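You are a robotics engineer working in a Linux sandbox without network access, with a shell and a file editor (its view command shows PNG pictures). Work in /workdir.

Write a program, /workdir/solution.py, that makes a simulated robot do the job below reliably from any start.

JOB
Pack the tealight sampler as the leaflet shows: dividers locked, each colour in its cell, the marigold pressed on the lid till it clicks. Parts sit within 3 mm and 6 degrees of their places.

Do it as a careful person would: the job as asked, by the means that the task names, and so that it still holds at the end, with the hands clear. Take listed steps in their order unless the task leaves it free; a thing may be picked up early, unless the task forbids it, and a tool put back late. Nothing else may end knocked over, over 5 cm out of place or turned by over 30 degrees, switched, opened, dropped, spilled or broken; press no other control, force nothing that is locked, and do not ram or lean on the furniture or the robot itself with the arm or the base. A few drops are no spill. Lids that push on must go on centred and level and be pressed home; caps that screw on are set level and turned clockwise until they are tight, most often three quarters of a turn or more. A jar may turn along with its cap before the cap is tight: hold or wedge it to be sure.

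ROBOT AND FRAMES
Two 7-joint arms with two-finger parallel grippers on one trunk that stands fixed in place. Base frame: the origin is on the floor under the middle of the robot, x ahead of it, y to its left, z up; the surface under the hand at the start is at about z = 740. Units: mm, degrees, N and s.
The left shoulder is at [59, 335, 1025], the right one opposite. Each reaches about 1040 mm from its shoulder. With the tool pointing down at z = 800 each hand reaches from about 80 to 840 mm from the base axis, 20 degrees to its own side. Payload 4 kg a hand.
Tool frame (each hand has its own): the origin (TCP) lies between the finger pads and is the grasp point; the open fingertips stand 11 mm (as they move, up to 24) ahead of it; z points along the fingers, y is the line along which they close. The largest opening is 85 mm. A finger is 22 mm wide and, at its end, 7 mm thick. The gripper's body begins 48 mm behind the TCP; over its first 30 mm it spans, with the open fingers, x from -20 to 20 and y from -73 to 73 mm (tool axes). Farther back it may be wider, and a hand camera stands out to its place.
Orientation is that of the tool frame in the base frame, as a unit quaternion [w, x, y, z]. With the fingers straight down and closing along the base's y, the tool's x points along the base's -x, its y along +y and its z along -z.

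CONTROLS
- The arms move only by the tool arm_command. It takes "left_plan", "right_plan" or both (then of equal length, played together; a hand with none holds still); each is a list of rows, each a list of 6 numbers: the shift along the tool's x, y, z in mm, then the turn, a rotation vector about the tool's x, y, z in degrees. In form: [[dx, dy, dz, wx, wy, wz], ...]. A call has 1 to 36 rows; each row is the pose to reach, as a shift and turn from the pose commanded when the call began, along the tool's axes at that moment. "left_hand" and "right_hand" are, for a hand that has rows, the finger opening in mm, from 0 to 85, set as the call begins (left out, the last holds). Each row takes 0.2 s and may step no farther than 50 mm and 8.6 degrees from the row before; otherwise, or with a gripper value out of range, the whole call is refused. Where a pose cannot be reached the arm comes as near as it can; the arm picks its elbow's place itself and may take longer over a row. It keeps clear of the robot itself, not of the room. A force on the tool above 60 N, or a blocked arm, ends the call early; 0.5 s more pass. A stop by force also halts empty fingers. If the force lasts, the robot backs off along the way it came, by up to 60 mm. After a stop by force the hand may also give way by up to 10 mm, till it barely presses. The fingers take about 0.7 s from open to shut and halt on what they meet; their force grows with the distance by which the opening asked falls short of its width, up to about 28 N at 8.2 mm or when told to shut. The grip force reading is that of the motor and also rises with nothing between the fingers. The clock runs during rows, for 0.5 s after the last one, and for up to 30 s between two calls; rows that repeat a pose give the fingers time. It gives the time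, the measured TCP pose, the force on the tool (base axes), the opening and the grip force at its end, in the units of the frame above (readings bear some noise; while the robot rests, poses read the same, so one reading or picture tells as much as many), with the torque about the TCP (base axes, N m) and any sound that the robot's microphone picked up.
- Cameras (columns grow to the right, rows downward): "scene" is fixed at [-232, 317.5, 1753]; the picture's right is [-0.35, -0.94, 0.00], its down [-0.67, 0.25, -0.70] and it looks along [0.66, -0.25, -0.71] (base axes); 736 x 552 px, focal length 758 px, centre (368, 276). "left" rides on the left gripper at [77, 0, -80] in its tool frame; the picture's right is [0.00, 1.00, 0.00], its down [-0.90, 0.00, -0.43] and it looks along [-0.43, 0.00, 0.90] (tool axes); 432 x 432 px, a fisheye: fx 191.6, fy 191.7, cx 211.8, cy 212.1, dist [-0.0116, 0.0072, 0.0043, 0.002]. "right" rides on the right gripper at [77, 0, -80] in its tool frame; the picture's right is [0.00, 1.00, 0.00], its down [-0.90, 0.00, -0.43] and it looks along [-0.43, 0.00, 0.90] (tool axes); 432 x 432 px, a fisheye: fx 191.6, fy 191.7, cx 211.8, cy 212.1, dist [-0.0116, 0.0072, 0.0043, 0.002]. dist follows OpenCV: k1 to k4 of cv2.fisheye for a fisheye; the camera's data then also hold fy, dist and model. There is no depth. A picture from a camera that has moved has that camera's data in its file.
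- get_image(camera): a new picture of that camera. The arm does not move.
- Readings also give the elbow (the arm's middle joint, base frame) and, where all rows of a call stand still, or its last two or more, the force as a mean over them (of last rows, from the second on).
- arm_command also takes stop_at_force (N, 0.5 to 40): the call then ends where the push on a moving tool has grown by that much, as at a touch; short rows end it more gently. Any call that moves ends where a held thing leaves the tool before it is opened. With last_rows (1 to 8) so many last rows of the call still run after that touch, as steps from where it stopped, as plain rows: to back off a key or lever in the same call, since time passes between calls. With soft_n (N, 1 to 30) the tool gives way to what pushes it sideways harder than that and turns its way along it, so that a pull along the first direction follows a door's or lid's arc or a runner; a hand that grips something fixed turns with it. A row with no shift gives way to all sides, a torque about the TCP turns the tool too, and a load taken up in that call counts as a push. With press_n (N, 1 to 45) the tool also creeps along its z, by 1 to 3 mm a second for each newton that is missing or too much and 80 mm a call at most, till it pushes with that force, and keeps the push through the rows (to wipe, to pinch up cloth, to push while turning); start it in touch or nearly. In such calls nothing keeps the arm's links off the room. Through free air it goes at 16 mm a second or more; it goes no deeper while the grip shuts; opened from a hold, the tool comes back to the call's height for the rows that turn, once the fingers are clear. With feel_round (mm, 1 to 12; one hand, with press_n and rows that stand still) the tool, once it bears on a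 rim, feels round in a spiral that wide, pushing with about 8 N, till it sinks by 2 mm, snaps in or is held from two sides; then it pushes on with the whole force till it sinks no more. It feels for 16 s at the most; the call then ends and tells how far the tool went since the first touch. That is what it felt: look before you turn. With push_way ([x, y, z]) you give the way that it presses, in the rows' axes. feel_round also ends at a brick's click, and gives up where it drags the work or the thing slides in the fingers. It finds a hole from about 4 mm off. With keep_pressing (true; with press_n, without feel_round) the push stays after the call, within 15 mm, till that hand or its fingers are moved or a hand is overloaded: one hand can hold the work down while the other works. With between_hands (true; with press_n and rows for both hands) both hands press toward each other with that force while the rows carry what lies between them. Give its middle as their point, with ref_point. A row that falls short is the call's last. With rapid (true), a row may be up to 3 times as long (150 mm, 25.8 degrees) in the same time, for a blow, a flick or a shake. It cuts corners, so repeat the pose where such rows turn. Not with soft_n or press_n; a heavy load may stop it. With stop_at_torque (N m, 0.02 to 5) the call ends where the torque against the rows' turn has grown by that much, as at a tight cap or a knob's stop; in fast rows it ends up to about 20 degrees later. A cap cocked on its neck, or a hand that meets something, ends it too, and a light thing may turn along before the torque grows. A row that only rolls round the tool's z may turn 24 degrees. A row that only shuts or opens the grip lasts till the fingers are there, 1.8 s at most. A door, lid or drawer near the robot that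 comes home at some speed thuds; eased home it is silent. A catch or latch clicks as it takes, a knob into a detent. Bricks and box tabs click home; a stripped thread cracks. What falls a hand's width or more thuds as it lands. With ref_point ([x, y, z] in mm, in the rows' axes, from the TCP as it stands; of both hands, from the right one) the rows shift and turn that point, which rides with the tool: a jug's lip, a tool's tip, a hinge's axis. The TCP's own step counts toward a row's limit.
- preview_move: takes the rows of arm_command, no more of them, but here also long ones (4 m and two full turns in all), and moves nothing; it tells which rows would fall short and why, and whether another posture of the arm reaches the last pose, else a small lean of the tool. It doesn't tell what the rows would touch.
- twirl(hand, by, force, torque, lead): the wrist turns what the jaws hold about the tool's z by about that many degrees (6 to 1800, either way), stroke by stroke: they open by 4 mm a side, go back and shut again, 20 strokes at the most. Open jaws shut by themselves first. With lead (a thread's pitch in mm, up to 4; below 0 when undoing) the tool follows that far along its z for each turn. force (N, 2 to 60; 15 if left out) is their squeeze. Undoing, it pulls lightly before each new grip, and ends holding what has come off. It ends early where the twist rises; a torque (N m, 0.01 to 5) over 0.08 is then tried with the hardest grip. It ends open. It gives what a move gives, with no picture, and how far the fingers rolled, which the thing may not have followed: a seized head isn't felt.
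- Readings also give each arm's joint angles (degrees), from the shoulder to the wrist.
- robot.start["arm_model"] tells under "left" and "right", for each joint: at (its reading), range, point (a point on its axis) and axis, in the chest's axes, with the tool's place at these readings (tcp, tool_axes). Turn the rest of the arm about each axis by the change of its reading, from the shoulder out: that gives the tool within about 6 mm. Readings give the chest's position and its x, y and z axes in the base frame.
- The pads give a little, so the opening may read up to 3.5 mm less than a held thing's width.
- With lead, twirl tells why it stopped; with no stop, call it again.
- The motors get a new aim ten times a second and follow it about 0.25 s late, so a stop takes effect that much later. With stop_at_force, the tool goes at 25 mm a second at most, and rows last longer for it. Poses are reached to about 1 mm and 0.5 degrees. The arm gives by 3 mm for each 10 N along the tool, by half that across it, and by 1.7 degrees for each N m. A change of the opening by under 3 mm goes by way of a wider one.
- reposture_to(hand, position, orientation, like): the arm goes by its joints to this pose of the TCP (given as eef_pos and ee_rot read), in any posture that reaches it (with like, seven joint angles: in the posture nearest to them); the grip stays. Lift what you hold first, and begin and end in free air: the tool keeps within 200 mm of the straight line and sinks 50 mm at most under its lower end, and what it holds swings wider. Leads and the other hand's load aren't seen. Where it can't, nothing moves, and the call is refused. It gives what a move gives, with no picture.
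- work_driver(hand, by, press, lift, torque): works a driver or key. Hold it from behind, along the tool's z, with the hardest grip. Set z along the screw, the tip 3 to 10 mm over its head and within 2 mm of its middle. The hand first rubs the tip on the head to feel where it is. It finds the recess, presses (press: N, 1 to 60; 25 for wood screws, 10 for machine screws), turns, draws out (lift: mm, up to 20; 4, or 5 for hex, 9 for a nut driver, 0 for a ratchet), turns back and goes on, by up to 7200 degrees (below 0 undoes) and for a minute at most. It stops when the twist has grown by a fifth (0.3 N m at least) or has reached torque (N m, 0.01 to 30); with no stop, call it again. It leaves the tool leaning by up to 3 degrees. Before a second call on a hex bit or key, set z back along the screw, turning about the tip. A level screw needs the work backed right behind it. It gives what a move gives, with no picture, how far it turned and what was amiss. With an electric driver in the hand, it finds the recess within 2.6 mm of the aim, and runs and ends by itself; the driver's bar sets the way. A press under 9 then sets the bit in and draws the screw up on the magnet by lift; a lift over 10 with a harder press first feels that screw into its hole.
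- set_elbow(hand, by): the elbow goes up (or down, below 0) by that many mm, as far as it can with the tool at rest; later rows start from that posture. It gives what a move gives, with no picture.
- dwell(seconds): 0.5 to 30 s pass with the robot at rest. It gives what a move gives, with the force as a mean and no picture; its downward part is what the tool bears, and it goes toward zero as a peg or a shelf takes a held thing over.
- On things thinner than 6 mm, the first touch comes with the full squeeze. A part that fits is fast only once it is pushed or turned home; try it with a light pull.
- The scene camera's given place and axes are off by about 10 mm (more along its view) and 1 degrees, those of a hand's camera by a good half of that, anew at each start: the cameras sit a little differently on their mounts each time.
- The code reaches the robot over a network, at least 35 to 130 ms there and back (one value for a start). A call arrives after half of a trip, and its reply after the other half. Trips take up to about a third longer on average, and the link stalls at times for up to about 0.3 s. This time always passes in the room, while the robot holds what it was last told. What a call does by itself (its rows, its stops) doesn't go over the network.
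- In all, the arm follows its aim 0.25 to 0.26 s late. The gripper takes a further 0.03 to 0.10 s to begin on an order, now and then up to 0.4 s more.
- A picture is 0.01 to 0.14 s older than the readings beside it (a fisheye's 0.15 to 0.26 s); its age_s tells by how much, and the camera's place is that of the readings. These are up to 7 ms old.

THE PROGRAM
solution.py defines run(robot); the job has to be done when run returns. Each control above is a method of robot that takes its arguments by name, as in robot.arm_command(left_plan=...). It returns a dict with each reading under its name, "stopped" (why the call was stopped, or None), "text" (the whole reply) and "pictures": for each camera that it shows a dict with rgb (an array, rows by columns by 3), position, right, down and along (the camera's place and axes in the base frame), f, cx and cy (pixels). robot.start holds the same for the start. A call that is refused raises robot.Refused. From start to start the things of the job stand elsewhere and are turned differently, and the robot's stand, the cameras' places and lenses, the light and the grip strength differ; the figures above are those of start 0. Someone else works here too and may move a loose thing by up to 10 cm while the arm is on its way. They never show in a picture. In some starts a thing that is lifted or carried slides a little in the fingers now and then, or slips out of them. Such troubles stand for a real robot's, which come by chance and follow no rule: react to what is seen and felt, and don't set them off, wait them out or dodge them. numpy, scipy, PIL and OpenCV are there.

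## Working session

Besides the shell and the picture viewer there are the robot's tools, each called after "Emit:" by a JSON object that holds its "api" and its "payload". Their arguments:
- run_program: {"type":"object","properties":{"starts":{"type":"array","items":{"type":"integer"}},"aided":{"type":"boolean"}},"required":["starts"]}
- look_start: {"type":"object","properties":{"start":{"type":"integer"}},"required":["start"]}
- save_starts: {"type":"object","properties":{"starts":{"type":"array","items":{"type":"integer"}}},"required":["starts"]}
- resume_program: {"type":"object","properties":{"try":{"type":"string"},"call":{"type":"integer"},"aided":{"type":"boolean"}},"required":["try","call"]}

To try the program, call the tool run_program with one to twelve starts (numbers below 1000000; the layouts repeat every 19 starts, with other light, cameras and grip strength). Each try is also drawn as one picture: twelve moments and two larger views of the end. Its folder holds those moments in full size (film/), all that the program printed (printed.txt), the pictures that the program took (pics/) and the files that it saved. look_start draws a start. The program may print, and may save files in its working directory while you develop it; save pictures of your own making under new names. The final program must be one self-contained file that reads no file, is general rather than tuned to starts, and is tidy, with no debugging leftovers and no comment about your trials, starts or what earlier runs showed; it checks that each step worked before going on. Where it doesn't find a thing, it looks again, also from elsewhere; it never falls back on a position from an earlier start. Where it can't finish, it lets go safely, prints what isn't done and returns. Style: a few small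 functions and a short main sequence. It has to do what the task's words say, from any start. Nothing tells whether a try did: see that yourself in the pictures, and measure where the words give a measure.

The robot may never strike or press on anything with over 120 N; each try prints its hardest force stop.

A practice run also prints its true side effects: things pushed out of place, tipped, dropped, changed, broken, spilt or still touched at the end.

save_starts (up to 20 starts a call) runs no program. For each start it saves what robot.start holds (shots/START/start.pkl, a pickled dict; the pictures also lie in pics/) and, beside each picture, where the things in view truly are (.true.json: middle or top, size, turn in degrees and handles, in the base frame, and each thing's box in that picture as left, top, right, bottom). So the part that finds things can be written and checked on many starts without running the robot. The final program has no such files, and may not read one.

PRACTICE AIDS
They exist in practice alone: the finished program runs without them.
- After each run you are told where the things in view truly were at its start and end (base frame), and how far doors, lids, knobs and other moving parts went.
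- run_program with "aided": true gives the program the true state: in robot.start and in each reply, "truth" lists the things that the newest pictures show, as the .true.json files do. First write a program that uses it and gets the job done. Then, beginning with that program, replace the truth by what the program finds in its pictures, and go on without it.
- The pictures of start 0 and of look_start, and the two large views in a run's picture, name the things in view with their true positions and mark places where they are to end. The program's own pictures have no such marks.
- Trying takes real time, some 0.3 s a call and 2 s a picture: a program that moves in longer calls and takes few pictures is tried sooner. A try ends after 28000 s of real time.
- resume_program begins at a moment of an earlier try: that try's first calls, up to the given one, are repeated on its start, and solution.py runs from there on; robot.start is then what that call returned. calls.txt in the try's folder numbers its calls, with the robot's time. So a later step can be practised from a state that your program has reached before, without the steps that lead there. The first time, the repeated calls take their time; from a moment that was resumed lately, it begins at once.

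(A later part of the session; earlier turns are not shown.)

```bash
cd /workdir && ls && cat build.sh && wc -l src/*.py && cat src/a_base.py src/b_shapes.py src/c_vision.py
```

```text
__pycache__
build.sh
cal0.py
clean.py
col.py
core0.py
dev.py
exp1.py
exp2.py
exp3.py
exp4.py
layouts.pkl
lib0.py
m.png
meas.py
mont.py
pics
pm.py
runs
shots
sm.sh
solution.py
src
src_v1
start0
t1.py
t2.py
t3.py
t4.py
t5.py
t6.py
t7.py
t8.py
t9.py
v
vw.py
x1.py
x2.py
#!/bin/bash
cd /workdir; cat src/[a-g]_*.py > clean.py
if [ "$1" = clean ]; then cp clean.py solution.py; else cat clean.py src/z_harness.py $1 > solution.py; fi
python3 -m py_compile solution.py; wc -l clean.py
   76 src/a_base.py
  118 src/b_shapes.py
  158 src/c_vision.py
  158 src/d_arm.py
  302 src/e_bench.py
  361 src/f_steps.py
   68 src/z_harness.py
 1241 total
"""Packs the tealight sampler with the right arm, finding all things with its hand camera.

Poses are 4x4 matrices in the base frame (mm, degrees). A thing's pose is that of the middle of
its top face, with x along its length and z up.
"""
from dataclasses import dataclass, replace
from typing import Callable

import cv2
import numpy as np
from numpy.linalg import inv, norm
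from scipy import ndimage
from scipy.spatial.transform import Rotation

TABLE_TOP, MAT_TOP = 740.0, 748.0


class Trouble(Exception):
    """A step did not work out."""


# ---------------------------------------------------------------- poses

def frame(position=(0, 0, 0), turn=(0, 0, 0)):
    """Pose(s) from a position and a rotation vector."""
    position, turn = np.broadcast_arrays(np.asarray(position, float), np.asarray(turn, float))
    pose = np.tile(np.eye(4), position.shape[:-1] + (1, 1))
    pose[..., :3, :3] = Rotation.from_rotvec(turn.copy(), degrees=True).as_matrix()
    pose[..., :3, 3] = position
    return pose


def shift(x=0.0, y=0.0, z=0.0):
    return frame((x, y, z))


def spin(angle):
    return frame(turn=np.multiply.outer(angle, (0, 0, 1)))


def pitch(angle):
    return frame(turn=np.multiply.outer(angle, (0, 1, 0)))


def roll(angle):
    return frame(turn=np.multiply.outer(angle, (1, 0, 0)))


def apply(pose, points):
    return points @ np.swapaxes(pose[..., :3, :3], -1, -2) + pose[..., None, :3, 3]


def as_row(pose):
    return np.r_[pose[:3, 3], Rotation.from_matrix(pose[:3, :3]).as_rotvec(degrees=True)]


def bearing(vector):
    return np.degrees(np.arctan2(vector[..., 1], vector[..., 0]))


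def tilt(pose):
    return np.degrees(np.arccos(min(pose[2, 2], 1.0)))


def apart(a, b):
    return norm(a[:2, 3] - b[:2, 3])


def close_by(a, b, distance, angle):
    row = as_row(inv(a) @ b)
    return norm(row[:3]) < distance and norm(row[3:]) < angle


def level(pose, height=None):
    return shift(*pose[:2, 3], pose[2, 3] if height is None else height) @ spin(bearing(pose[:, 0]))


# ---------------------------------------------------------------- the things of the job

def light(rgb):
    return rgb.mean(-1) / 255


def dark(rgb):
    return -light(rgb)


def white(rgb):
    return rgb[..., 2] / 255


def kraft(rgb):
    return (rgb[..., 0] - rgb[..., 2]) / 160


def hue(angle, floor=0.0):
    """A tone that grows with the strength of one hue, whatever the exposure."""
    axes = spin(angle)[:2, :2]

    def tone(rgb):
        colour = np.log((rgb[..., ::2] + 10) / (rgb[..., 1:2] + 10)) @ axes
        return np.clip(colour[..., 0] - 1.3 * np.abs(colour[..., 1]) - floor, 0, 0.7)
    return tone


@dataclass(frozen=True)
class Shape:
    """An upright box or disc whose tone is higher than that around it."""
    name: str
    length: float
    width: float
    height: float
    tone: Callable
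    disc: bool = False
    edges: tuple = (0,)  # depths under the top face at which a side that faces the camera shows edges
    detail: "Shape" = None  # a further outline that lies in the same frame
    near_side: bool = False  # only the side that faces the camera shows an edge

    def outline(self):
        """Points round the top face and their outward normals."""
        if self.disc:
            normals = spin(np.arange(0, 360, 7.5))[:, :3, 0]
            return normals * self.length / 2, normals
        half = np.array([self.length, self.width, 0]) / 2
        normals = np.repeat([[0, 1, 0], [1, 0, 0], [0, -1, 0], [-1, 0, 0]], 20, axis=0)
        along = np.tile(np.linspace(-1, 1, 20), 4)[:, None] * np.abs(normals[:, [1, 0, 2]])
        return normals * half + along * np.maximum(half - 4, 0), normals

    def outside(self, points):
        """How far points, given in the thing's own frame, lie beyond its outline."""
        if self.disc:
            return np.hypot(points[..., 0], points[..., 1]) - self.length / 2
        return np.maximum(np.abs(points[..., 0]) - self.length / 2,
                          np.abs(points[..., 1]) - self.width / 2)


MAT = Shape("mat", 780, 358, 8, dark)
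LEAFLET = Shape("leaflet's foot", 420, 5, 0, dark)
TRAY = Shape("tray", 187.5, 136.6, 20.7, light, edges=(0, 20.7))
RIBBON = Shape("ribbon", 193.6, 12, 0, hue(56))
LID = Shape("lid", 193.6, 142.6, 15, light, edges=(0, 15), detail=RIBBON)
LONG = Shape("long divider", 182.4, 2, 16, kraft, edges=(0, 16))
SHORT = Shape("short divider", 131.4, 2, 16, white, edges=(0, 16))
WAX = Shape("wax", 37.5, 37.5, 15, light, disc=True, near_side=True)
ROSE, LAVENDER, MINT = TEALIGHTS = [
    Shape(f"{name} tealight", 38.4, 38.4, 15, hue(angle), disc=True, edges=(15,), detail=WAX)
    for name, angle in (("rose", 10), ("lavender", 56), ("mint", -138))]
MARIGOLD = Shape("marigold", 42, 42, 7, kraft, disc=True)
BLOOM = replace(MARIGOLD, tone=hue(-70, 0.3))
BOW = Shape("bow", 70, 22, 18, light)
WALL = Shape("tray's wall", 187.5, 2, 20.7, light)

# A divider on its side has its top edge towards +y; TOPPLED is its frame in that of the standing one.
LYING = {shape: replace(shape, name=f"fallen {shape.name}", width=16, height=2, edges=(0,))
         for shape in (LONG, SHORT)}
TOPPLED = shift(z=-8) @ roll(90) @ shift(z=1)
NOTCHES = {LONG: [(x, 5, 0) for x in (-45.3, 0, 45.3)], SHORT: [(x, -5, 0) for x in (-22.2, 22.2)]}
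RACKS = {SHORT: (Shape("rack", 96, 110, 9, light), (-42, 0, 42)),
         LONG: (Shape("rack", 140, 64, 9, light), (-20, 20))}

# Places of the things' top faces in the tray's frame, as the leaflet shows them.
TRAY_TOP = MAT_TOP + TRAY.height
FLOOR = -18.0
SLOTS = {LONG: [shift(0, y, FLOOR + 16) for y in (22.2, -22.2)],
         SHORT: [shift(x, 0, FLOOR + 16) @ spin(90) for x in (0, -45.3, 45.3)]}
PATTERN = ((ROSE, LAVENDER, MINT, ROSE),
           (LAVENDER, MINT, MINT, LAVENDER),
           (ROSE, MINT, LAVENDER, ROSE))
CELLS = [(colour, shift(x, y, FLOOR + 15)) for y, row in zip((44.8, 0, -44.8), PATTERN)
         for x, colour in zip((-69, -22.7, 22.7, 69), row)]
LID_PLACE = shift(z=1.5)
STUD = np.array([62.0, 38.5, 0.0])


@dataclass(eq=False)
class Thing:
    shape: Shape
    pose: np.ndarray

    def outside(self, points):
        return self.shape.outside(apply(inv(self.pose), points))

    def distance(self, points):
        """How far points lie beside the thing or above it."""
        local = apply(inv(self.pose), points)
        return np.maximum(self.shape.outside(local), local[..., 2])

    def middle(self):
        return self.pose @ shift(z=-self.shape.height / 2)

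    def corners(self):
        top = self.shape.outline()[0]
        return apply(self.pose, np.vstack([top, top - (0, 0, self.shape.height)]))


# ---------------------------------------------------------------- pictures

CAMERA = np.array([77.0, 0.0, -80.0])
LENS_SLACK = np.array([6, 6, 6, 1, 1, 1, 1.0])


def fingertip(opening):
    """How far the fingertips stand ahead of the TCP."""
    return np.interp(opening, (0, 20, 38, 60, 85), (23.9, 24.3, 22.8, 18.9, 11.1))


class View:
    """A picture of the hand camera. lens corrects its place, its axes and its focal length."""

    def __init__(self, picture, tool, opening, lens):
        self.picture, self.tool, self.opening, self.lens = picture, tool, opening, lens
        self.eye = (tool @ shift(*CAMERA))[:3, 3]
        self.axes = np.array([picture["right"], picture["down"], picture["along"]], float)
        self.rgb = picture["rgb"].astype(np.float32)

    def project(self, points, lens=None):
        lens, pic = self.lens if lens is None else lens, self.picture
        ray = ((points - self.eye) @ self.axes.T - lens[:3]) @ frame(turn=lens[3:6])[:3, :3]
        aside = np.hypot(ray[..., 0], ray[..., 1]) + 1e-9
        angle = np.arctan2(aside, ray[..., 2])
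        radius = angle * np.polyval(np.r_[pic["dist"][::-1], 1], angle ** 2) * (1 + lens[6] / 100)
        return ray[..., :2] * (radius / aside)[..., None] * (pic["f"], pic["fy"]) + (pic["cx"], pic["cy"])

    def sees(self, points):
        """Which points are in the picture and not behind the gripper."""
        eye = CAMERA + self.lens[:3] @ self.axes @ self.tool[:3, :3]
        ray = apply(inv(self.tool), points) - eye
        seen = norm(self.project(points) - (self.picture["cx"], self.picture["cy"]), axis=-1) < 205
        for face in (13, -13):
            share = (face - eye[0]) / np.minimum(ray[..., 0], -1e-6)
            y, z = eye[1] + share * ray[..., 1], eye[2] + share * ray[..., 2]
            beside = (np.abs(y) > self.opening / 2 - 2) & (z < fingertip(self.opening) + 3)
            seen &= (share > 1) | ~(beside | (z < -36))
        return seen

    def sample(self, pixels):
        pixels = pixels.astype(np.float32)
        rgb = cv2.remap(self.rgb, pixels[..., 0], pixels[..., 1], cv2.INTER_CUBIC)
        return np.maximum(rgb, 0)

    def edges(self, shape, pose, lens, reach):
        """Outline points that should show, and the edge found across each, within reach px."""
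        points, normals = shape.outline()
        facing = ((apply(inv(pose), self.eye[None]) - points) * normals).sum(1) > 0
        layers = points - np.multiply.outer(shape.edges, facing[:, None] * (0, 0, 1))
        keep = self.sees(apply(pose, layers[0])) & (facing | (not shape.near_side))
        points, normals = layers[0, keep], normals[keep]
        if not keep.any():
            return points, np.zeros((0, 2)), np.zeros((0, 2)), np.zeros(0, bool)
        pixels = self.project(apply(pose, layers[:, keep]), lens)
        along = self.project(apply(pose, points + np.cross((0, 0, 1), normals)), lens) - pixels[0]
        across = along[:, ::-1] * (-1, 1) / norm(along, axis=1, keepdims=True)
        steps = np.arange(-reach - 1, reach + 1.01, 0.125)
        profile = np.mean([shape.tone(self.sample(layer[:, None] + across[:, None] * steps[:, None]))
                           for layer in pixels], axis=0)
        drop = -8 * ndimage.gaussian_filter1d(profile, 5, axis=1, order=1, mode="nearest")[:, 8:-8]
        best = (drop * (1 - 0.5 * (steps[8:-8] / reach) ** 2)).argmax(1)
        return points, pixels[0] + across * steps[8 + best, None], across, drop.max(1) > 0.02


def fit(shape, pose, views, slack, reaches=(10, 5, 3, 2, 2), calibrate=False):
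    """Lays a shape's outline on the edges in the views.

    slack tells how far the pose may be off, along and about its own axes.
    Gives the pose and the share of the outline that met an edge.
    """
    sigma, lens = np.r_[slack, LENS_SLACK * calibrate], views[0].lens
    parts = [shape, shape.detail] if shape.detail else [shape]

    def state(scaled):
        change = np.zeros(13)
        change[sigma > 0] = scaled * sigma[sigma > 0]
        return pose @ frame(change[:3], change[3:6]), lens + change[6:]

    def misses(scaled):
        moved, corrected = state(scaled)
        return np.concatenate([((view.project(apply(moved, points), corrected) - pixels) * across).sum(1)
                               for view, points, pixels, across, _ in matches])

    scaled = np.zeros(np.count_nonzero(sigma))
    unit = np.eye(len(scaled))
    for reach in reaches:
        matches = [(view, *view.edges(part, *state(scaled), reach)) for view in views for part in parts]
        found = np.concatenate([match[-1] for match in matches])
        if found.sum() < 10:
            return pose, 0.0
        for _ in range(3):
            miss = misses(scaled)
            slopes = np.array([misses(scaled + 0.01 * axis) - miss for axis in unit]) / 0.01
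            weighted = slopes * found / (1 + (miss / max(reach / 4, 1)) ** 2)
            scaled -= np.linalg.solve(weighted @ slopes.T + unit, weighted @ miss + scaled)
    moved, lens[:] = state(scaled)
    tolerance = np.concatenate([np.full(len(points), max(1, 200 / norm(view.eye - moved[:3, 3])))
                                for view, points, *_ in matches])
    merit = found * np.clip(1.5 - np.abs(misses(scaled)) / tolerance, 0, 1)
    shares = np.split(merit, np.cumsum([len(match[1]) for match in matches])[len(parts) - 1:-1:len(parts)])
    return moved, min(share.mean() for share in shares if len(share))


def best_fit(shape, poses, views, slack):
    return max((fit(shape, pose, views, slack) for pose in poses), key=lambda result: result[1])


def plan_view(views, grid, tone):
    """The tone at each point of a level grid, blended from the views that see it best."""
    total, weights = np.zeros(grid.shape[:2]), np.zeros(grid.shape[:2])
    for view in views:
        seen = ndimage.uniform_filter(view.sees(grid).astype(float), 9, mode="nearest")
        weight = np.maximum(2 * seen - 1, 0) ** 2 * (300 / norm(grid - view.eye, axis=-1)) ** 8
        total += weight * tone(view.sample(view.project(grid)))
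        weights += weight
    seen = weights > 1e-9
    values = total / np.maximum(weights, 1e-9)
    return np.where(seen, values, np.median(values[seen]) if seen.any() else 0).astype(np.float32)


def stencil(shape, yaw, step, rows):
    """Weights that compare a shape, or parallel rows of it, with a band round it."""
    count = int((np.hypot(shape.length, shape.width + np.ptp(rows)) / 2 + 20) / step)
    points = level_grid(np.eye(4), count * step, step) @ spin(yaw)[:3, :3]
    outside = np.min([shape.outside(points - (0, row, 0)) for row in rows], axis=0) / step
    inner = np.clip(0.5 - outside, 0, 1) * (outside > -12)
    band = np.clip(2.5 - np.abs(outside - 3), 0, 1)
    return (inner / inner.sum() - band / band.sum()).astype(np.float32)


def level_grid(middle, reach, step):
    steps = np.arange(-reach, reach + step / 2, step)
    return middle[:3, 3] + np.stack(np.broadcast_arrays(steps[:, None], steps[None], 0), -1)


def search(shape, views, middle, reach, allowed=None, count=1, rows=(0,)):
    """The best level matches of a shape round a place, as (contrast, pose), best first."""
    step = max(2, shape.width / 40, min(reach, shape.length) / 60)
    grid = level_grid(middle, reach + shape.length / 2, step)
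    tone = plan_view(views, grid, shape.tone)
    yaws = [0] if shape.disc else np.arange(0, 180, 3)
    best, best_yaw = np.full(tone.shape, -1.0), np.zeros(tone.shape)
    for yaw in yaws:
        score = cv2.filter2D(tone, -1, stencil(shape, yaw, step, rows), borderType=cv2.BORDER_REPLICATE)
        best_yaw[score > best] = yaw
        best = np.maximum(best, score)
    best[norm(grid - middle[:3, 3], axis=-1) > reach] = -1
    if allowed:
        best[~allowed(grid)] = -1
    matches = []
    for _ in range(count):
        peak = np.unravel_index(best.argmax(), best.shape)
        matches.append((best[peak], shift(*grid[peak]) @ spin(best_yaw[peak])))
        best[norm(grid - grid[peak], axis=-1) < 30] = -1
    return matches
```

```bash
cd /workdir && cat src/d_arm.py src/e_bench.py
```

```text
# ---------------------------------------------------------------- the arm

SHOULDER, LEFT_SHOULDER = np.array([60.0, -330.0, 1025.0]), np.array([60.0, 335.0, 1025.0])
UPPER_ARM, FOREARM, WRIST_TO_TCP = 421.0, 314.5, 309.5
NEAREST, FARTHEST = 255.0, 728.0
OUT_OF_REACH = 1000.0


def pointing_down(heading, lean=0.0):
    """A tool whose camera side faces the heading and whose fingers lean that way by lean."""
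    return spin(heading) @ pitch(-lean) @ roll(180)


def wrist(pose):
    return pose[..., :3, 3] - WRIST_TO_TCP * pose[..., :3, 2] - SHOULDER


def joints(pose):
    """The six angles that bring the tool to a pose with the elbow straight up."""
    reach = wrist(pose)
    span = np.clip(norm(reach, axis=-1), 150, UPPER_ARM + FOREARM - 0.01)
    elbow = np.degrees(np.arccos((span ** 2 - UPPER_ARM ** 2 - FOREARM ** 2) / (2 * UPPER_ARM * FOREARM)))
    lift = np.degrees(np.arccos(reach[..., 2] / norm(reach, axis=-1))
                      - np.arccos((span ** 2 + UPPER_ARM ** 2 - FOREARM ** 2) / (2 * UPPER_ARM * span)))
    rest = pitch(-lift - elbow) @ spin(-bearing(reach)) @ pose @ spin(180)
    bend = np.degrees(np.arccos(np.clip(rest[..., 2, 2], -1, 1)))
    turn = bearing(rest[..., 2, :2] * (-1, 1))
    return np.stack([bearing(reach), lift, elbow, bearing(rest[..., 2]), bend, turn], -1)


def tool_pose(angles):
    pan, lift, elbow, twist, bend, turn = angles.T
    return (shift(*SHOULDER) @ spin(pan) @ pitch(lift) @ shift(z=UPPER_ARM) @ pitch(elbow) @ shift(z=FOREARM)
            @ spin(twist) @ pitch(bend) @ spin(turn - 180) @ shift(z=WRIST_TO_TCP))


def strain(pose):
    """Nought for an easy pose, growing towards the arm's limits, OUT_OF_REACH or more past them."""
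    span = norm(wrist(pose), axis=-1)
    _, lift, _, twist, bend, turn = np.moveaxis(joints(pose), -1, 0)
    used = np.array([1 + (span - FARTHEST) / 40, 1 + (NEAREST - span) / 50, (20 - lift) / 20, (32 - bend) / 20,
                     (bend - 95) / 18, (np.abs(twist) - 60) / 80, (np.abs(turn) - 70) / 75]).clip(0)
    return (used ** 2 + OUT_OF_REACH * (used > 1.001)).sum(0)


def within_reach(poses):
    """The poses, shifted on the level until the wrist can get there."""
    reach = wrist(poses)
    out = norm(reach[..., :2], axis=-1)
    limits = [np.sqrt(np.maximum(span ** 2 - reach[..., 2] ** 2, 1)) for span in (NEAREST, FARTHEST)]
    return frame(reach * (1, 1, 0) * (np.clip(out, *limits) / out - 1)[..., None]) @ poses


def hand_points(opening):
    """Points on the hand's skin, in the tool frame."""
    tip, half = fingertip(opening), opening / 2
    rings = np.array([(11, half, tip), (11, half + 7, tip), (11, half + 9, tip - 12), (11, half + 12, tip - 25),
                      (14, half + 30, tip - 45), (20, half + 31, -48), (38, 40, -78), (42, 42, -160), (45, 45, -300)])
    camera = [CAMERA + (x, y, z) for x in (-20, 22) for y in (-22, 22) for z in (-20, 18)]
    return np.vstack([rings * (x, y, 1) for x in (-1, 0, 1) for y in (-1, 1)] + camera)


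def in_steps(poses, step):
    """A path through the poses, from the second on, in steps that one row may take."""
    path = []
    for start, end in zip(poses, poses[1:]):
        row = as_row(inv(start) @ end)
        count = int(max(norm(row[:3]) / step, norm(row[3:]) / 8)) + 1
        path += [start @ frame(row[:3] * k / count, row[3:] * k / count) for k in range(1, count + 1)]
    return path


class Hand:
    """One hand. pose is where it reads, aim where it is without the joints' play.

    load is the thing it holds, posed in the tool frame; lost is a load that has left the fingers.
    """

    def __init__(self, robot, side):
        self.robot, self.side, self.lens = robot, side, np.zeros(7)
        self.load = self.lost = None
        self.note(robot.start)

    def note(self, reply, wanted=None):
        turn = Rotation.from_quat(np.roll(reply[self.side + "_ee_rot"], -1)).as_rotvec(degrees=True)
        self.pose = self.aim = frame(reply[self.side + "_eef_pos"], turn)
        self.opening, self.angles = reply[self.side + "_finger_gap"], reply[self.side + "_joint angles"]
        self.stopped, self.heard = reply.get("stopped") or "", reply.get("heard") or ""
        if wanted is not None and not self.stopped and close_by(wanted, self.pose, 2, 0.6):
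            error = as_row(inv(wanted) @ self.pose)
            self.aim = wanted @ frame(0.4 * error[:3], 0.4 * error[3:])
        if self.load and (self.opening < 0.5 * GRIPS[self.load.shape].width or "left the tool" in self.stopped):
            self.lost, self.load = Thing(self.load.shape, self.pose @ self.load.pose), None
            raise Trouble(f"the {self.lost.shape.name} left the fingers")

    def follow(self, poses, step=45, opening=None, **options):
        path = in_steps([self.aim, *poses], step)
        if opening is not None:
            options[self.side + "_hand"] = float(opening)
        for first in range(0, len(path), 36):
            part = path[first:first + 36]
            options[self.side + "_plan"] = [as_row(inv(self.aim) @ pose).tolist() for pose in part]
            self.note(self.robot.arm_command(**options), part[-1])
            if self.stopped:
                break

    def settle(self, pose, step=10):
        self.follow([pose, pose], step)
        self.check_arrival(pose)

    def check_arrival(self, pose):
        if self.stopped or not close_by(self.pose, pose, 6, 2):
            raise Trouble("the arm did not get where it was sent")

    def touch(self, pose, beyond=0, force=4):
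        """Creeps down to a pose or beyond it, but stops on what it meets. Gives the height left."""
        self.follow([shift(z=-beyond) @ pose], step=2.5, stop_at_force=force)
        return self.pose[2, 3] - pose[2, 3]

    def press(self, force, path, **options):
        """Presses straight down while the tool follows a level path."""
        self.follow(path, press_n=force, push_way=(-self.aim[2, :3]).tolist(), **options)

    def set_fingers(self, opening):
        self.follow([self.aim] * 2, opening=opening)

    def reposture(self, pose):
        """Goes to a pose by the joints, ending with the elbow up."""
        own_shoulder = shift(*(SHOULDER - LEFT_SHOULDER) * (self.side == "left"))
        pan, lift, elbow, twist, bend, turn = joints(own_shoulder @ pose).tolist()
        self.note(self.robot.reposture_to(
            hand=self.side, position=pose[:3, 3].tolist(), like=[pan, lift, 0, elbow, -twist, bend, -turn],
            orientation=np.roll(Rotation.from_matrix(pose[:3, :3]).as_quat(), 1).tolist()), pose)

    def straighten(self):
        """Takes an easy posture high above the bench."""
        self.reposture(shift(*SHOULDER) @ spin(bearing(self.pose[:3, 3] - SHOULDER)) @ shift(400, 0, 40)
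                       @ pointing_down(0))

    def look(self):
        picture = self.robot.get_image(camera=self.side)["pictures"][self.side]
        return View(picture, self.pose, self.opening, self.lens)

    def points(self):
        return np.vstack([hand_points(self.opening)] + ([self.load.corners()] if self.load else []))


def park(helper):
    """Swings the left hand round its shoulder, away from the bench."""
    start = helper.pose
    arm = start[:3, 3] - LEFT_SHOULDER
    shares = np.linspace(0, 1, 21)[1:]
    radii = np.interp(shares, (0, 0.4), (norm(arm[:2]), 340))
    heights = np.interp(shares, (0, 0.3), (arm[2], 50))
    helper.follow([shift(*LEFT_SHOULDER) @ spin(bearing(arm) + share * (70 - bearing(arm))) @ shift(radius, 0, height)
                   @ spin(-bearing(arm)) @ shift(*-start[:3, 3]) @ start
                   for share, radius, height in zip(shares, radii, heights)])


# ---------------------------------------------------------------- the bench

CARRY_HEIGHT = 797.0
LEAFLET_LEAN, LEAFLET_HEIGHT = np.radians(25), 290.0
LEVEL_SLACK, FREE_SLACK = (6, 6, 0, 0, 0, 3), (5, 5, 4, 4, 4, 3)


def vantage(target, tools, distance):
    """Tool poses, turned as given, whose camera looks on a target from about straight above."""
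    angle = np.clip(np.arcsin(tools[..., 2, 0]), np.radians(-10), np.radians(17))
    sight = np.stack([-np.sin(angle), 0 * angle, np.cos(angle)], -1)
    return frame(target[:3, 3] - tools[..., :3, 3]) @ tools @ frame(-CAMERA - distance * sight)


class Bench:
    """What is known to lie where, and moves of the right hand that keep clear of it."""

    def __init__(self, robot):
        self.robot, self.hand, self.helper = robot, Hand(robot, "right"), Hand(robot, "left")
        self.mat = self.leaflet = self.tray = self.lid = None
        self.racks, self.loose, self.failed_grasps = [], [], []
        self.cells = [None] * len(CELLS)

    def obstacles(self, *left_out):
        things = [self.tray, self.lid, *self.racks, *self.loose]
        return [thing for thing in things if thing and thing not in left_out]

    def leaflet_gap(self, points):
        """How far points lie before or beside the leaflet, which leans back from its foot."""
        x, y, z = np.moveaxis(apply(inv(self.leaflet.pose), points), -1, 0)
        return np.maximum(z * np.sin(LEAFLET_LEAN) - y * np.cos(LEAFLET_LEAN) - 8,
                          np.abs(x) - self.leaflet.shape.length / 2 - 30)

    def open_ground(self, points, *others):
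        """Which points lie on or by the mat, and not on the given things."""
        local = apply(inv(self.mat.pose), points)
        free = (np.abs(local[..., 0]) < 650) & (np.abs(local[..., 1] - 50) < 290) & (self.leaflet_gap(points) > 0)
        for thing in filter(None, others):
            free &= thing.outside(points) > 10
        return free

    def effort(self, poses, opening, obstacles):
        """A cost of tool poses: for the arm's strain, tight spots, far turns and earlier failures."""
        points = apply(poses, hand_points(opening))
        gaps = np.array([thing.distance(points).min(-1) for thing in obstacles] + [self.leaflet_gap(points).min(-1)])
        turning = 1 - poses[..., :3, 0] @ self.hand.pose[:3, 0]
        repeats = sum((norm(poses[..., :3, 3] - failed[:3, 3], axis=-1) < 15)
                      & (norm(poses[..., :3, :3] - failed[:3, :3], axis=(-1, -2)) < 0.6) for failed in self.failed_grasps)
        return strain(poses) + (((8 - gaps).clip(0) / 4) ** 2).sum(0) + 0.3 * turning + repeats

    def cleared(self, poses):
        """The poses, raised until hand and load pass over everything."""
        points = apply(poses, self.hand.points())
        x, y, _ = np.moveaxis(apply(inv(self.leaflet.pose), points), -1, 0)
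        beside = (np.abs(x) - self.leaflet.shape.length / 2 - 35).clip(0)
        roof = TABLE_TOP + np.minimum((y + 20) / np.tan(LEAFLET_LEAN), LEAFLET_HEIGHT - 6 * beside)
        rise = (np.maximum(roof, CARRY_HEIGHT) - points[..., 2]).max(-1).clip(0)
        return within_reach(frame(np.multiply.outer(rise, (0, 0, 1))) @ poses)

    def travel(self, goal, opening=None):
        """Goes up, over by the joints and down to a pose."""
        hand = self.hand
        if hand.angles[1] < 0 or abs(hand.angles[2]) > 100:
            hand.follow([self.cleared(hand.pose)])
            hand.straighten()
        start, end = self.cleared(np.array([hand.pose, goal]))
        count = int(max(norm(end[:3, 3] - start[:3, 3]) / 28, norm(as_row(inv(start) @ end)[3:]) / 5)) + 2
        shares = (1 - np.cos(np.linspace(0, np.pi, count + 1))) / 2
        path = tool_pose(joints(start) + shares[:, None] * (joints(end) - joints(start)))
        path[:, 2, 3] = start[2, 3] + shares * (end[2, 3] - start[2, 3])
        hand.follow([*self.cleared(path), goal, goal], opening=opening)
        hand.check_arrival(goal)

    def adjust(self, goal):
        """Goes to a pose: straight if it is close by, else by way of free air."""
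        if not close_by(self.hand.pose, goal, 15, 10):
            self.travel(goal)
        self.hand.settle(goal)

    def look_from(self, pose):
        self.travel(self.cleared(pose), None if self.hand.load else 85)
        return self.hand.look()

    def look_at(self, target, distance, heading=0.0, lean=0.0):
        """A view of a target; heading counts from the way from the shoulder to it."""
        leans = np.arange(-40, 55, 5)
        wanted = vantage(target, pointing_down(bearing(target[:3, 3] - SHOULDER) + heading, leans), distance)
        poses = self.cleared(wanted)
        shifted = norm(poses[:, :3, 3] - wanted[:, :3, 3], axis=1)
        return self.look_from(poses[np.argmin(strain(poses) + ((leans - lean) / 15) ** 2 + (shifted / 40) ** 2)])

    def overview(self):
        """Views of the whole mat and its surroundings."""
        spots = [self.mat.pose @ shift(x, 20) for x in (-380, -125, 125, 380)]
        if apart(spots[-1], self.hand.pose) < apart(spots[0], self.hand.pose):
            spots.reverse()
        across = bearing(self.mat.pose[:, 1])
        return [self.look_at(spot, 340, across - bearing(spot[:3, 3] - SHOULDER), 15) for spot in spots]


# ---------------------------------------------------------------- finding things

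def facing_away(pose):
    """The pose or its half turn, whichever has its y axis pointing away from the robot."""
    return pose if pose[:2, 1] @ (pose[:3, 3] - SHOULDER)[:2] > 0 else pose @ spin(180)


def find_mat(bench):
    hand = bench.hand
    views = [View(bench.robot.start["pictures"]["right"], hand.pose, hand.opening, hand.lens)]
    for turn in (-35, 10, 55, None):
        (contrast, pose), = search(MAT, views, shift(550, -200, MAT_TOP), 450)
        pose, quality = fit(MAT, pose, views, (10, 10, 0, 0, 0, 3))
        if contrast > 0.12 and quality > 0.3:
            bench.mat = Thing(MAT, facing_away(pose))
            bench.leaflet = Thing(replace(LEAFLET, length=900), level(bench.mat.pose @ shift(y=200), TABLE_TOP))
            return
        if turn is not None:
            hand.reposture(shift(*SHOULDER) @ spin(turn) @ shift(430, 0, 50) @ pointing_down(0, 20))
            views = views[1:] + [hand.look()]
    raise Trouble("the mat was not found")


def find_leaflet(bench, views):
    """Narrows the room kept free for the leaflet down to where its foot shows."""
    (contrast, pose), = search(LEAFLET, views, level(bench.mat.pose @ shift(y=290), TABLE_TOP), 200,
                               lambda points: apply(inv(bench.mat.pose), points)[..., 1] > 215)
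    if contrast > 0.09:
        bench.leaflet = Thing(LEAFLET, pose if pose[:3, 1] @ bench.mat.pose[:3, 1] > 0 else pose @ spin(180))


def find_lid(bench, views, middle, reach):
    (contrast, pose), = search(RIBBON, views, level(middle, MAT_TOP + 15), reach, bench.open_ground)
    if contrast < 0.1:
        raise Trouble("the lid was not found")
    bench.lid = Thing(LID, pose)


def find_tray(bench, views, middle, reach):
    (contrast, pose), = search(TRAY, views, level(middle, TRAY_TOP - 4), reach,
                               lambda points: bench.open_ground(points, bench.lid))
    if contrast < 0.1:
        raise Trouble("the tray was not found")
    if bench.tray and pose[:3, 0] @ bench.tray.pose[:3, 0] < 0:
        pose = pose @ spin(180)
    bench.tray = Thing(TRAY, level(pose, TRAY_TOP))


def find_dividers(bench, views):
    def allowed(points):
        inner = bench.mat.outside(points) < -30
        return inner & np.all([thing.outside(points) > 40 for thing in bench.obstacles()], axis=0)

    bench.racks, bench.loose = [], []
    for shape, (rack, rows) in RACKS.items():
        (contrast, pose), = search(shape, views, level(bench.mat.pose, MAT_TOP + 13), 400, allowed, rows=rows)
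        if contrast < 0.05:
            raise Trouble(f"the {shape.name}s were not found")
        bench.racks.append(Thing(rack, level(pose, MAT_TOP + rack.height)))
        bench.loose += [Thing(shape, level(pose, MAT_TOP + 20) @ shift(y=row)) for row in rows]


def mat_edge(bench, pose):
    """How far a spot lies beyond the mat's nearest edge, and the bearing out over that edge."""
    local = (inv(bench.mat.pose) @ pose)[:2, 3]
    past = np.abs(local) - (MAT.length / 2, MAT.width / 2)
    return past.max(), bearing(bench.mat.pose[:, past.argmax()] * local[past.argmax()])


def resting(bench, shape, pose):
    """How a disc lies at this spot: on the mat, on the table or leaning on the mat's edge."""
    (beyond, outward), radius = mat_edge(bench, pose), shape.length / 2
    if not 0 < beyond < radius:
        return level(pose, shape.height + (MAT_TOP if beyond <= 0 else TABLE_TOP))
    slope = np.arcsin(MAT.height / (radius + beyond))
    top = TABLE_TOP + radius * np.sin(slope) + shape.height * np.cos(slope)
    return shift(*pose[:2, 3], top) @ spin(outward) @ pitch(np.degrees(slope))


def find_discs(bench, views, middle, reach):
    """Renews what is known of the tealights and the marigold round a place, but for those on the tray."""
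    def in_sight(thing):
        return (apart(thing.pose, middle) < reach - 5 and bench.tray.outside(thing.pose[None, :3, 3])[0] > 10
                and any(view.sees(thing.corners()).all() for view in views))

    bench.loose = [thing for thing in bench.loose if not (thing.shape.disc and in_sight(thing))]
    for shape, least in [(colour, 0.17) for colour in TEALIGHTS] + [(MARIGOLD, 0.06)]:
        known = [thing for thing in bench.loose if thing.shape is shape]
        known += [] if shape is MARIGOLD else [bench.tray, bench.lid]
        for contrast, pose in search(BLOOM if shape is MARIGOLD else shape, views, level(middle, MAT_TOP + 6), reach,
                                     lambda points: bench.open_ground(points, *known), count=6):
            if contrast > least:
                bench.loose.append(Thing(shape, resting(bench, shape, pose)))


def calibrate(bench):
    """Finds how the camera really sits on the hand, from views of the tray's rim."""
    find_tray(bench, [bench.look_at(bench.tray.pose, 260)], bench.tray.pose, 130)
    views = [bench.look_at(bench.tray.pose, *stance) for stance in
             ((250, -80, 15), (160, -80, -20), (150, -10, 0), (160, 75, 30), (190, 80, -25))]
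    pose, quality = fit(TRAY, bench.tray.pose, views, (20, 20, 1, 0, 0, 5), (16, 12, 8, 5, 3, 2, 2), calibrate=True)
    if quality < 0.65:
        bench.hand.lens[:] = 0
        raise Trouble("the views of the tray do not agree")
    bench.tray.pose = pose


def survey(bench):
    views = bench.overview()
    find_leaflet(bench, views)
    find_lid(bench, views, bench.mat.pose, 600)
    find_tray(bench, views, bench.mat.pose, 400)
    calibrate(bench)
    bench.mat.pose = fit(MAT, bench.mat.pose, views, (10, 10, 0, 0, 0, 3))[0]
    find_dividers(bench, views)
    find_discs(bench, views, bench.mat.pose, 680)


def measure_tray(bench):
    """Measures the tray anew, and seeks it if it was moved. Gives the view of it."""
    for heading in (0, 40, -40):
        view = bench.look_at(bench.tray.pose, 190, heading)
        pose, quality = fit(TRAY, bench.tray.pose, [view], LEVEL_SLACK)
        if quality > 0.65:
            bench.tray.pose = pose
            return view
        find_tray(bench, [bench.look_at(bench.tray.pose, 300, heading)], bench.tray.pose, 150)
    raise Trouble("the tray could not be measured")


def read_cells(bench):
    """Notes which colour sits in each cell. A tealight elsewhere on the tray counts as loose."""
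    view, tray = measure_tray(bench), bench.tray
    bench.cells = [None] * len(CELLS)
    bench.loose = [thing for thing in bench.loose if not thing.shape.disc or tray.outside(thing.pose[None, :3, 3])[0] > 10]
    for colour in TEALIGHTS:
        for contrast, pose in search(colour, [view], level(tray.pose, TRAY_TOP - 3), 130,
                                     lambda points: tray.outside(points) < 10, count=5):
            distances = [apart(pose, tray.pose @ cell) for _, cell in CELLS]
            if contrast > 0.17 and min(distances) < 7:
                bench.cells[np.argmin(distances)] = colour
            elif contrast > 0.17:
                bench.loose.append(Thing(colour, level(pose, TRAY_TOP + 12)))


def measure_disc(bench, thing, views):
    """A disc's pose and the fit's quality. One that does not lie plainly flat is tried in many ways."""
    shape = thing.shape
    flat, quality = fit(shape, thing.pose, views, (5, 5, 0, 0, 0, 0))
    beyond, outward = mat_edge(bench, flat)
    if quality > 0.72 and tilt(flat) < 1 and not -5 < beyond < shape.length / 2 + 5:
        return flat, quality
    spot = shift(*flat[:2, 3], shape.height) @ spin(outward)
    starts = [shift(z=MAT_TOP - 2) @ spot @ pitch(slope) for slope in (0, 14, 26)] + [shift(z=TABLE_TOP) @ spot]
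    if quality < 0.6:
        starts += [shift(z=TRAY_TOP) @ spot] + [shift(z=MAT_TOP + 10) @ spot @ spin(way) @ pitch(25) for way in (0, 90, 180, 270)]
    pose, quality = best_fit(shape, starts, views, (5, 5, 5, 10, 10, 0))
    lowest = Thing(shape, pose).corners()[:, 2].min()
    sinking = min((lowest - ground for ground in (TABLE_TOP, MAT_TOP)), key=abs)
    return shift(z=-sinking * (lowest < MAT_TOP + 4)) @ pose, quality


def measure(bench, thing, views):
    """Refines the pose of a thing that lies on the bench."""
    if thing.shape.disc:
        pose, quality = measure_disc(bench, thing, views)
    elif thing.shape is LID:
        pose, quality = best_fit(LID, [thing.pose @ shift(x) for x in (0, -12, 12)], views, FREE_SLACK)
    else:
        pose, quality = fit(thing.shape, thing.pose, views, LEVEL_SLACK)
    if quality < 0.5:
        raise Trouble(f"the {thing.shape.name} is not where it was")
    thing.pose = pose


def measure_load(hand, view):
    """Notes how the load sits in the fingers now."""
    load = hand.load
    starts = [shift(x) @ load.pose for x in (0, -7, 7)]
    pose, quality = best_fit(load.shape, [view.tool @ start for start in starts], [view], GRIPS[load.shape].play)
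    if quality > 0.5:
        load.pose = inv(view.tool) @ pose


def find_stud(bench):
    """The stud's foot in the lid's frame: of its two possible corners, the one that shows brass."""
    darkness = []
    for corner in (STUD, -STUD):
        spot = bench.lid.pose @ shift(*corner[:2], 3)
        patch = plan_view([bench.look_at(spot, 140)], level_grid(spot, 9, 0.5), light)
        darkness.append(1 - ndimage.gaussian_filter(patch, 3)[14:23, 14:23].min() / np.percentile(patch, 80))
    return (STUD, -STUD)[np.argmax(darkness)]


def find_fallen(bench, shape, near):
    """Finds a divider that lies, leans or stands round a place."""
    near = level(near, MAT_TOP + 10)
    heading = (bearing(near[:, 0]) - bearing(near[:3, 3] - SHOULDER) + 90) % 180 - 90
    views = [bench.look_at(near @ shift(y=y), 190, heading) for y in (0, -80, 80)]
    raise Trouble(f"the fallen {shape.name} was not found")
```

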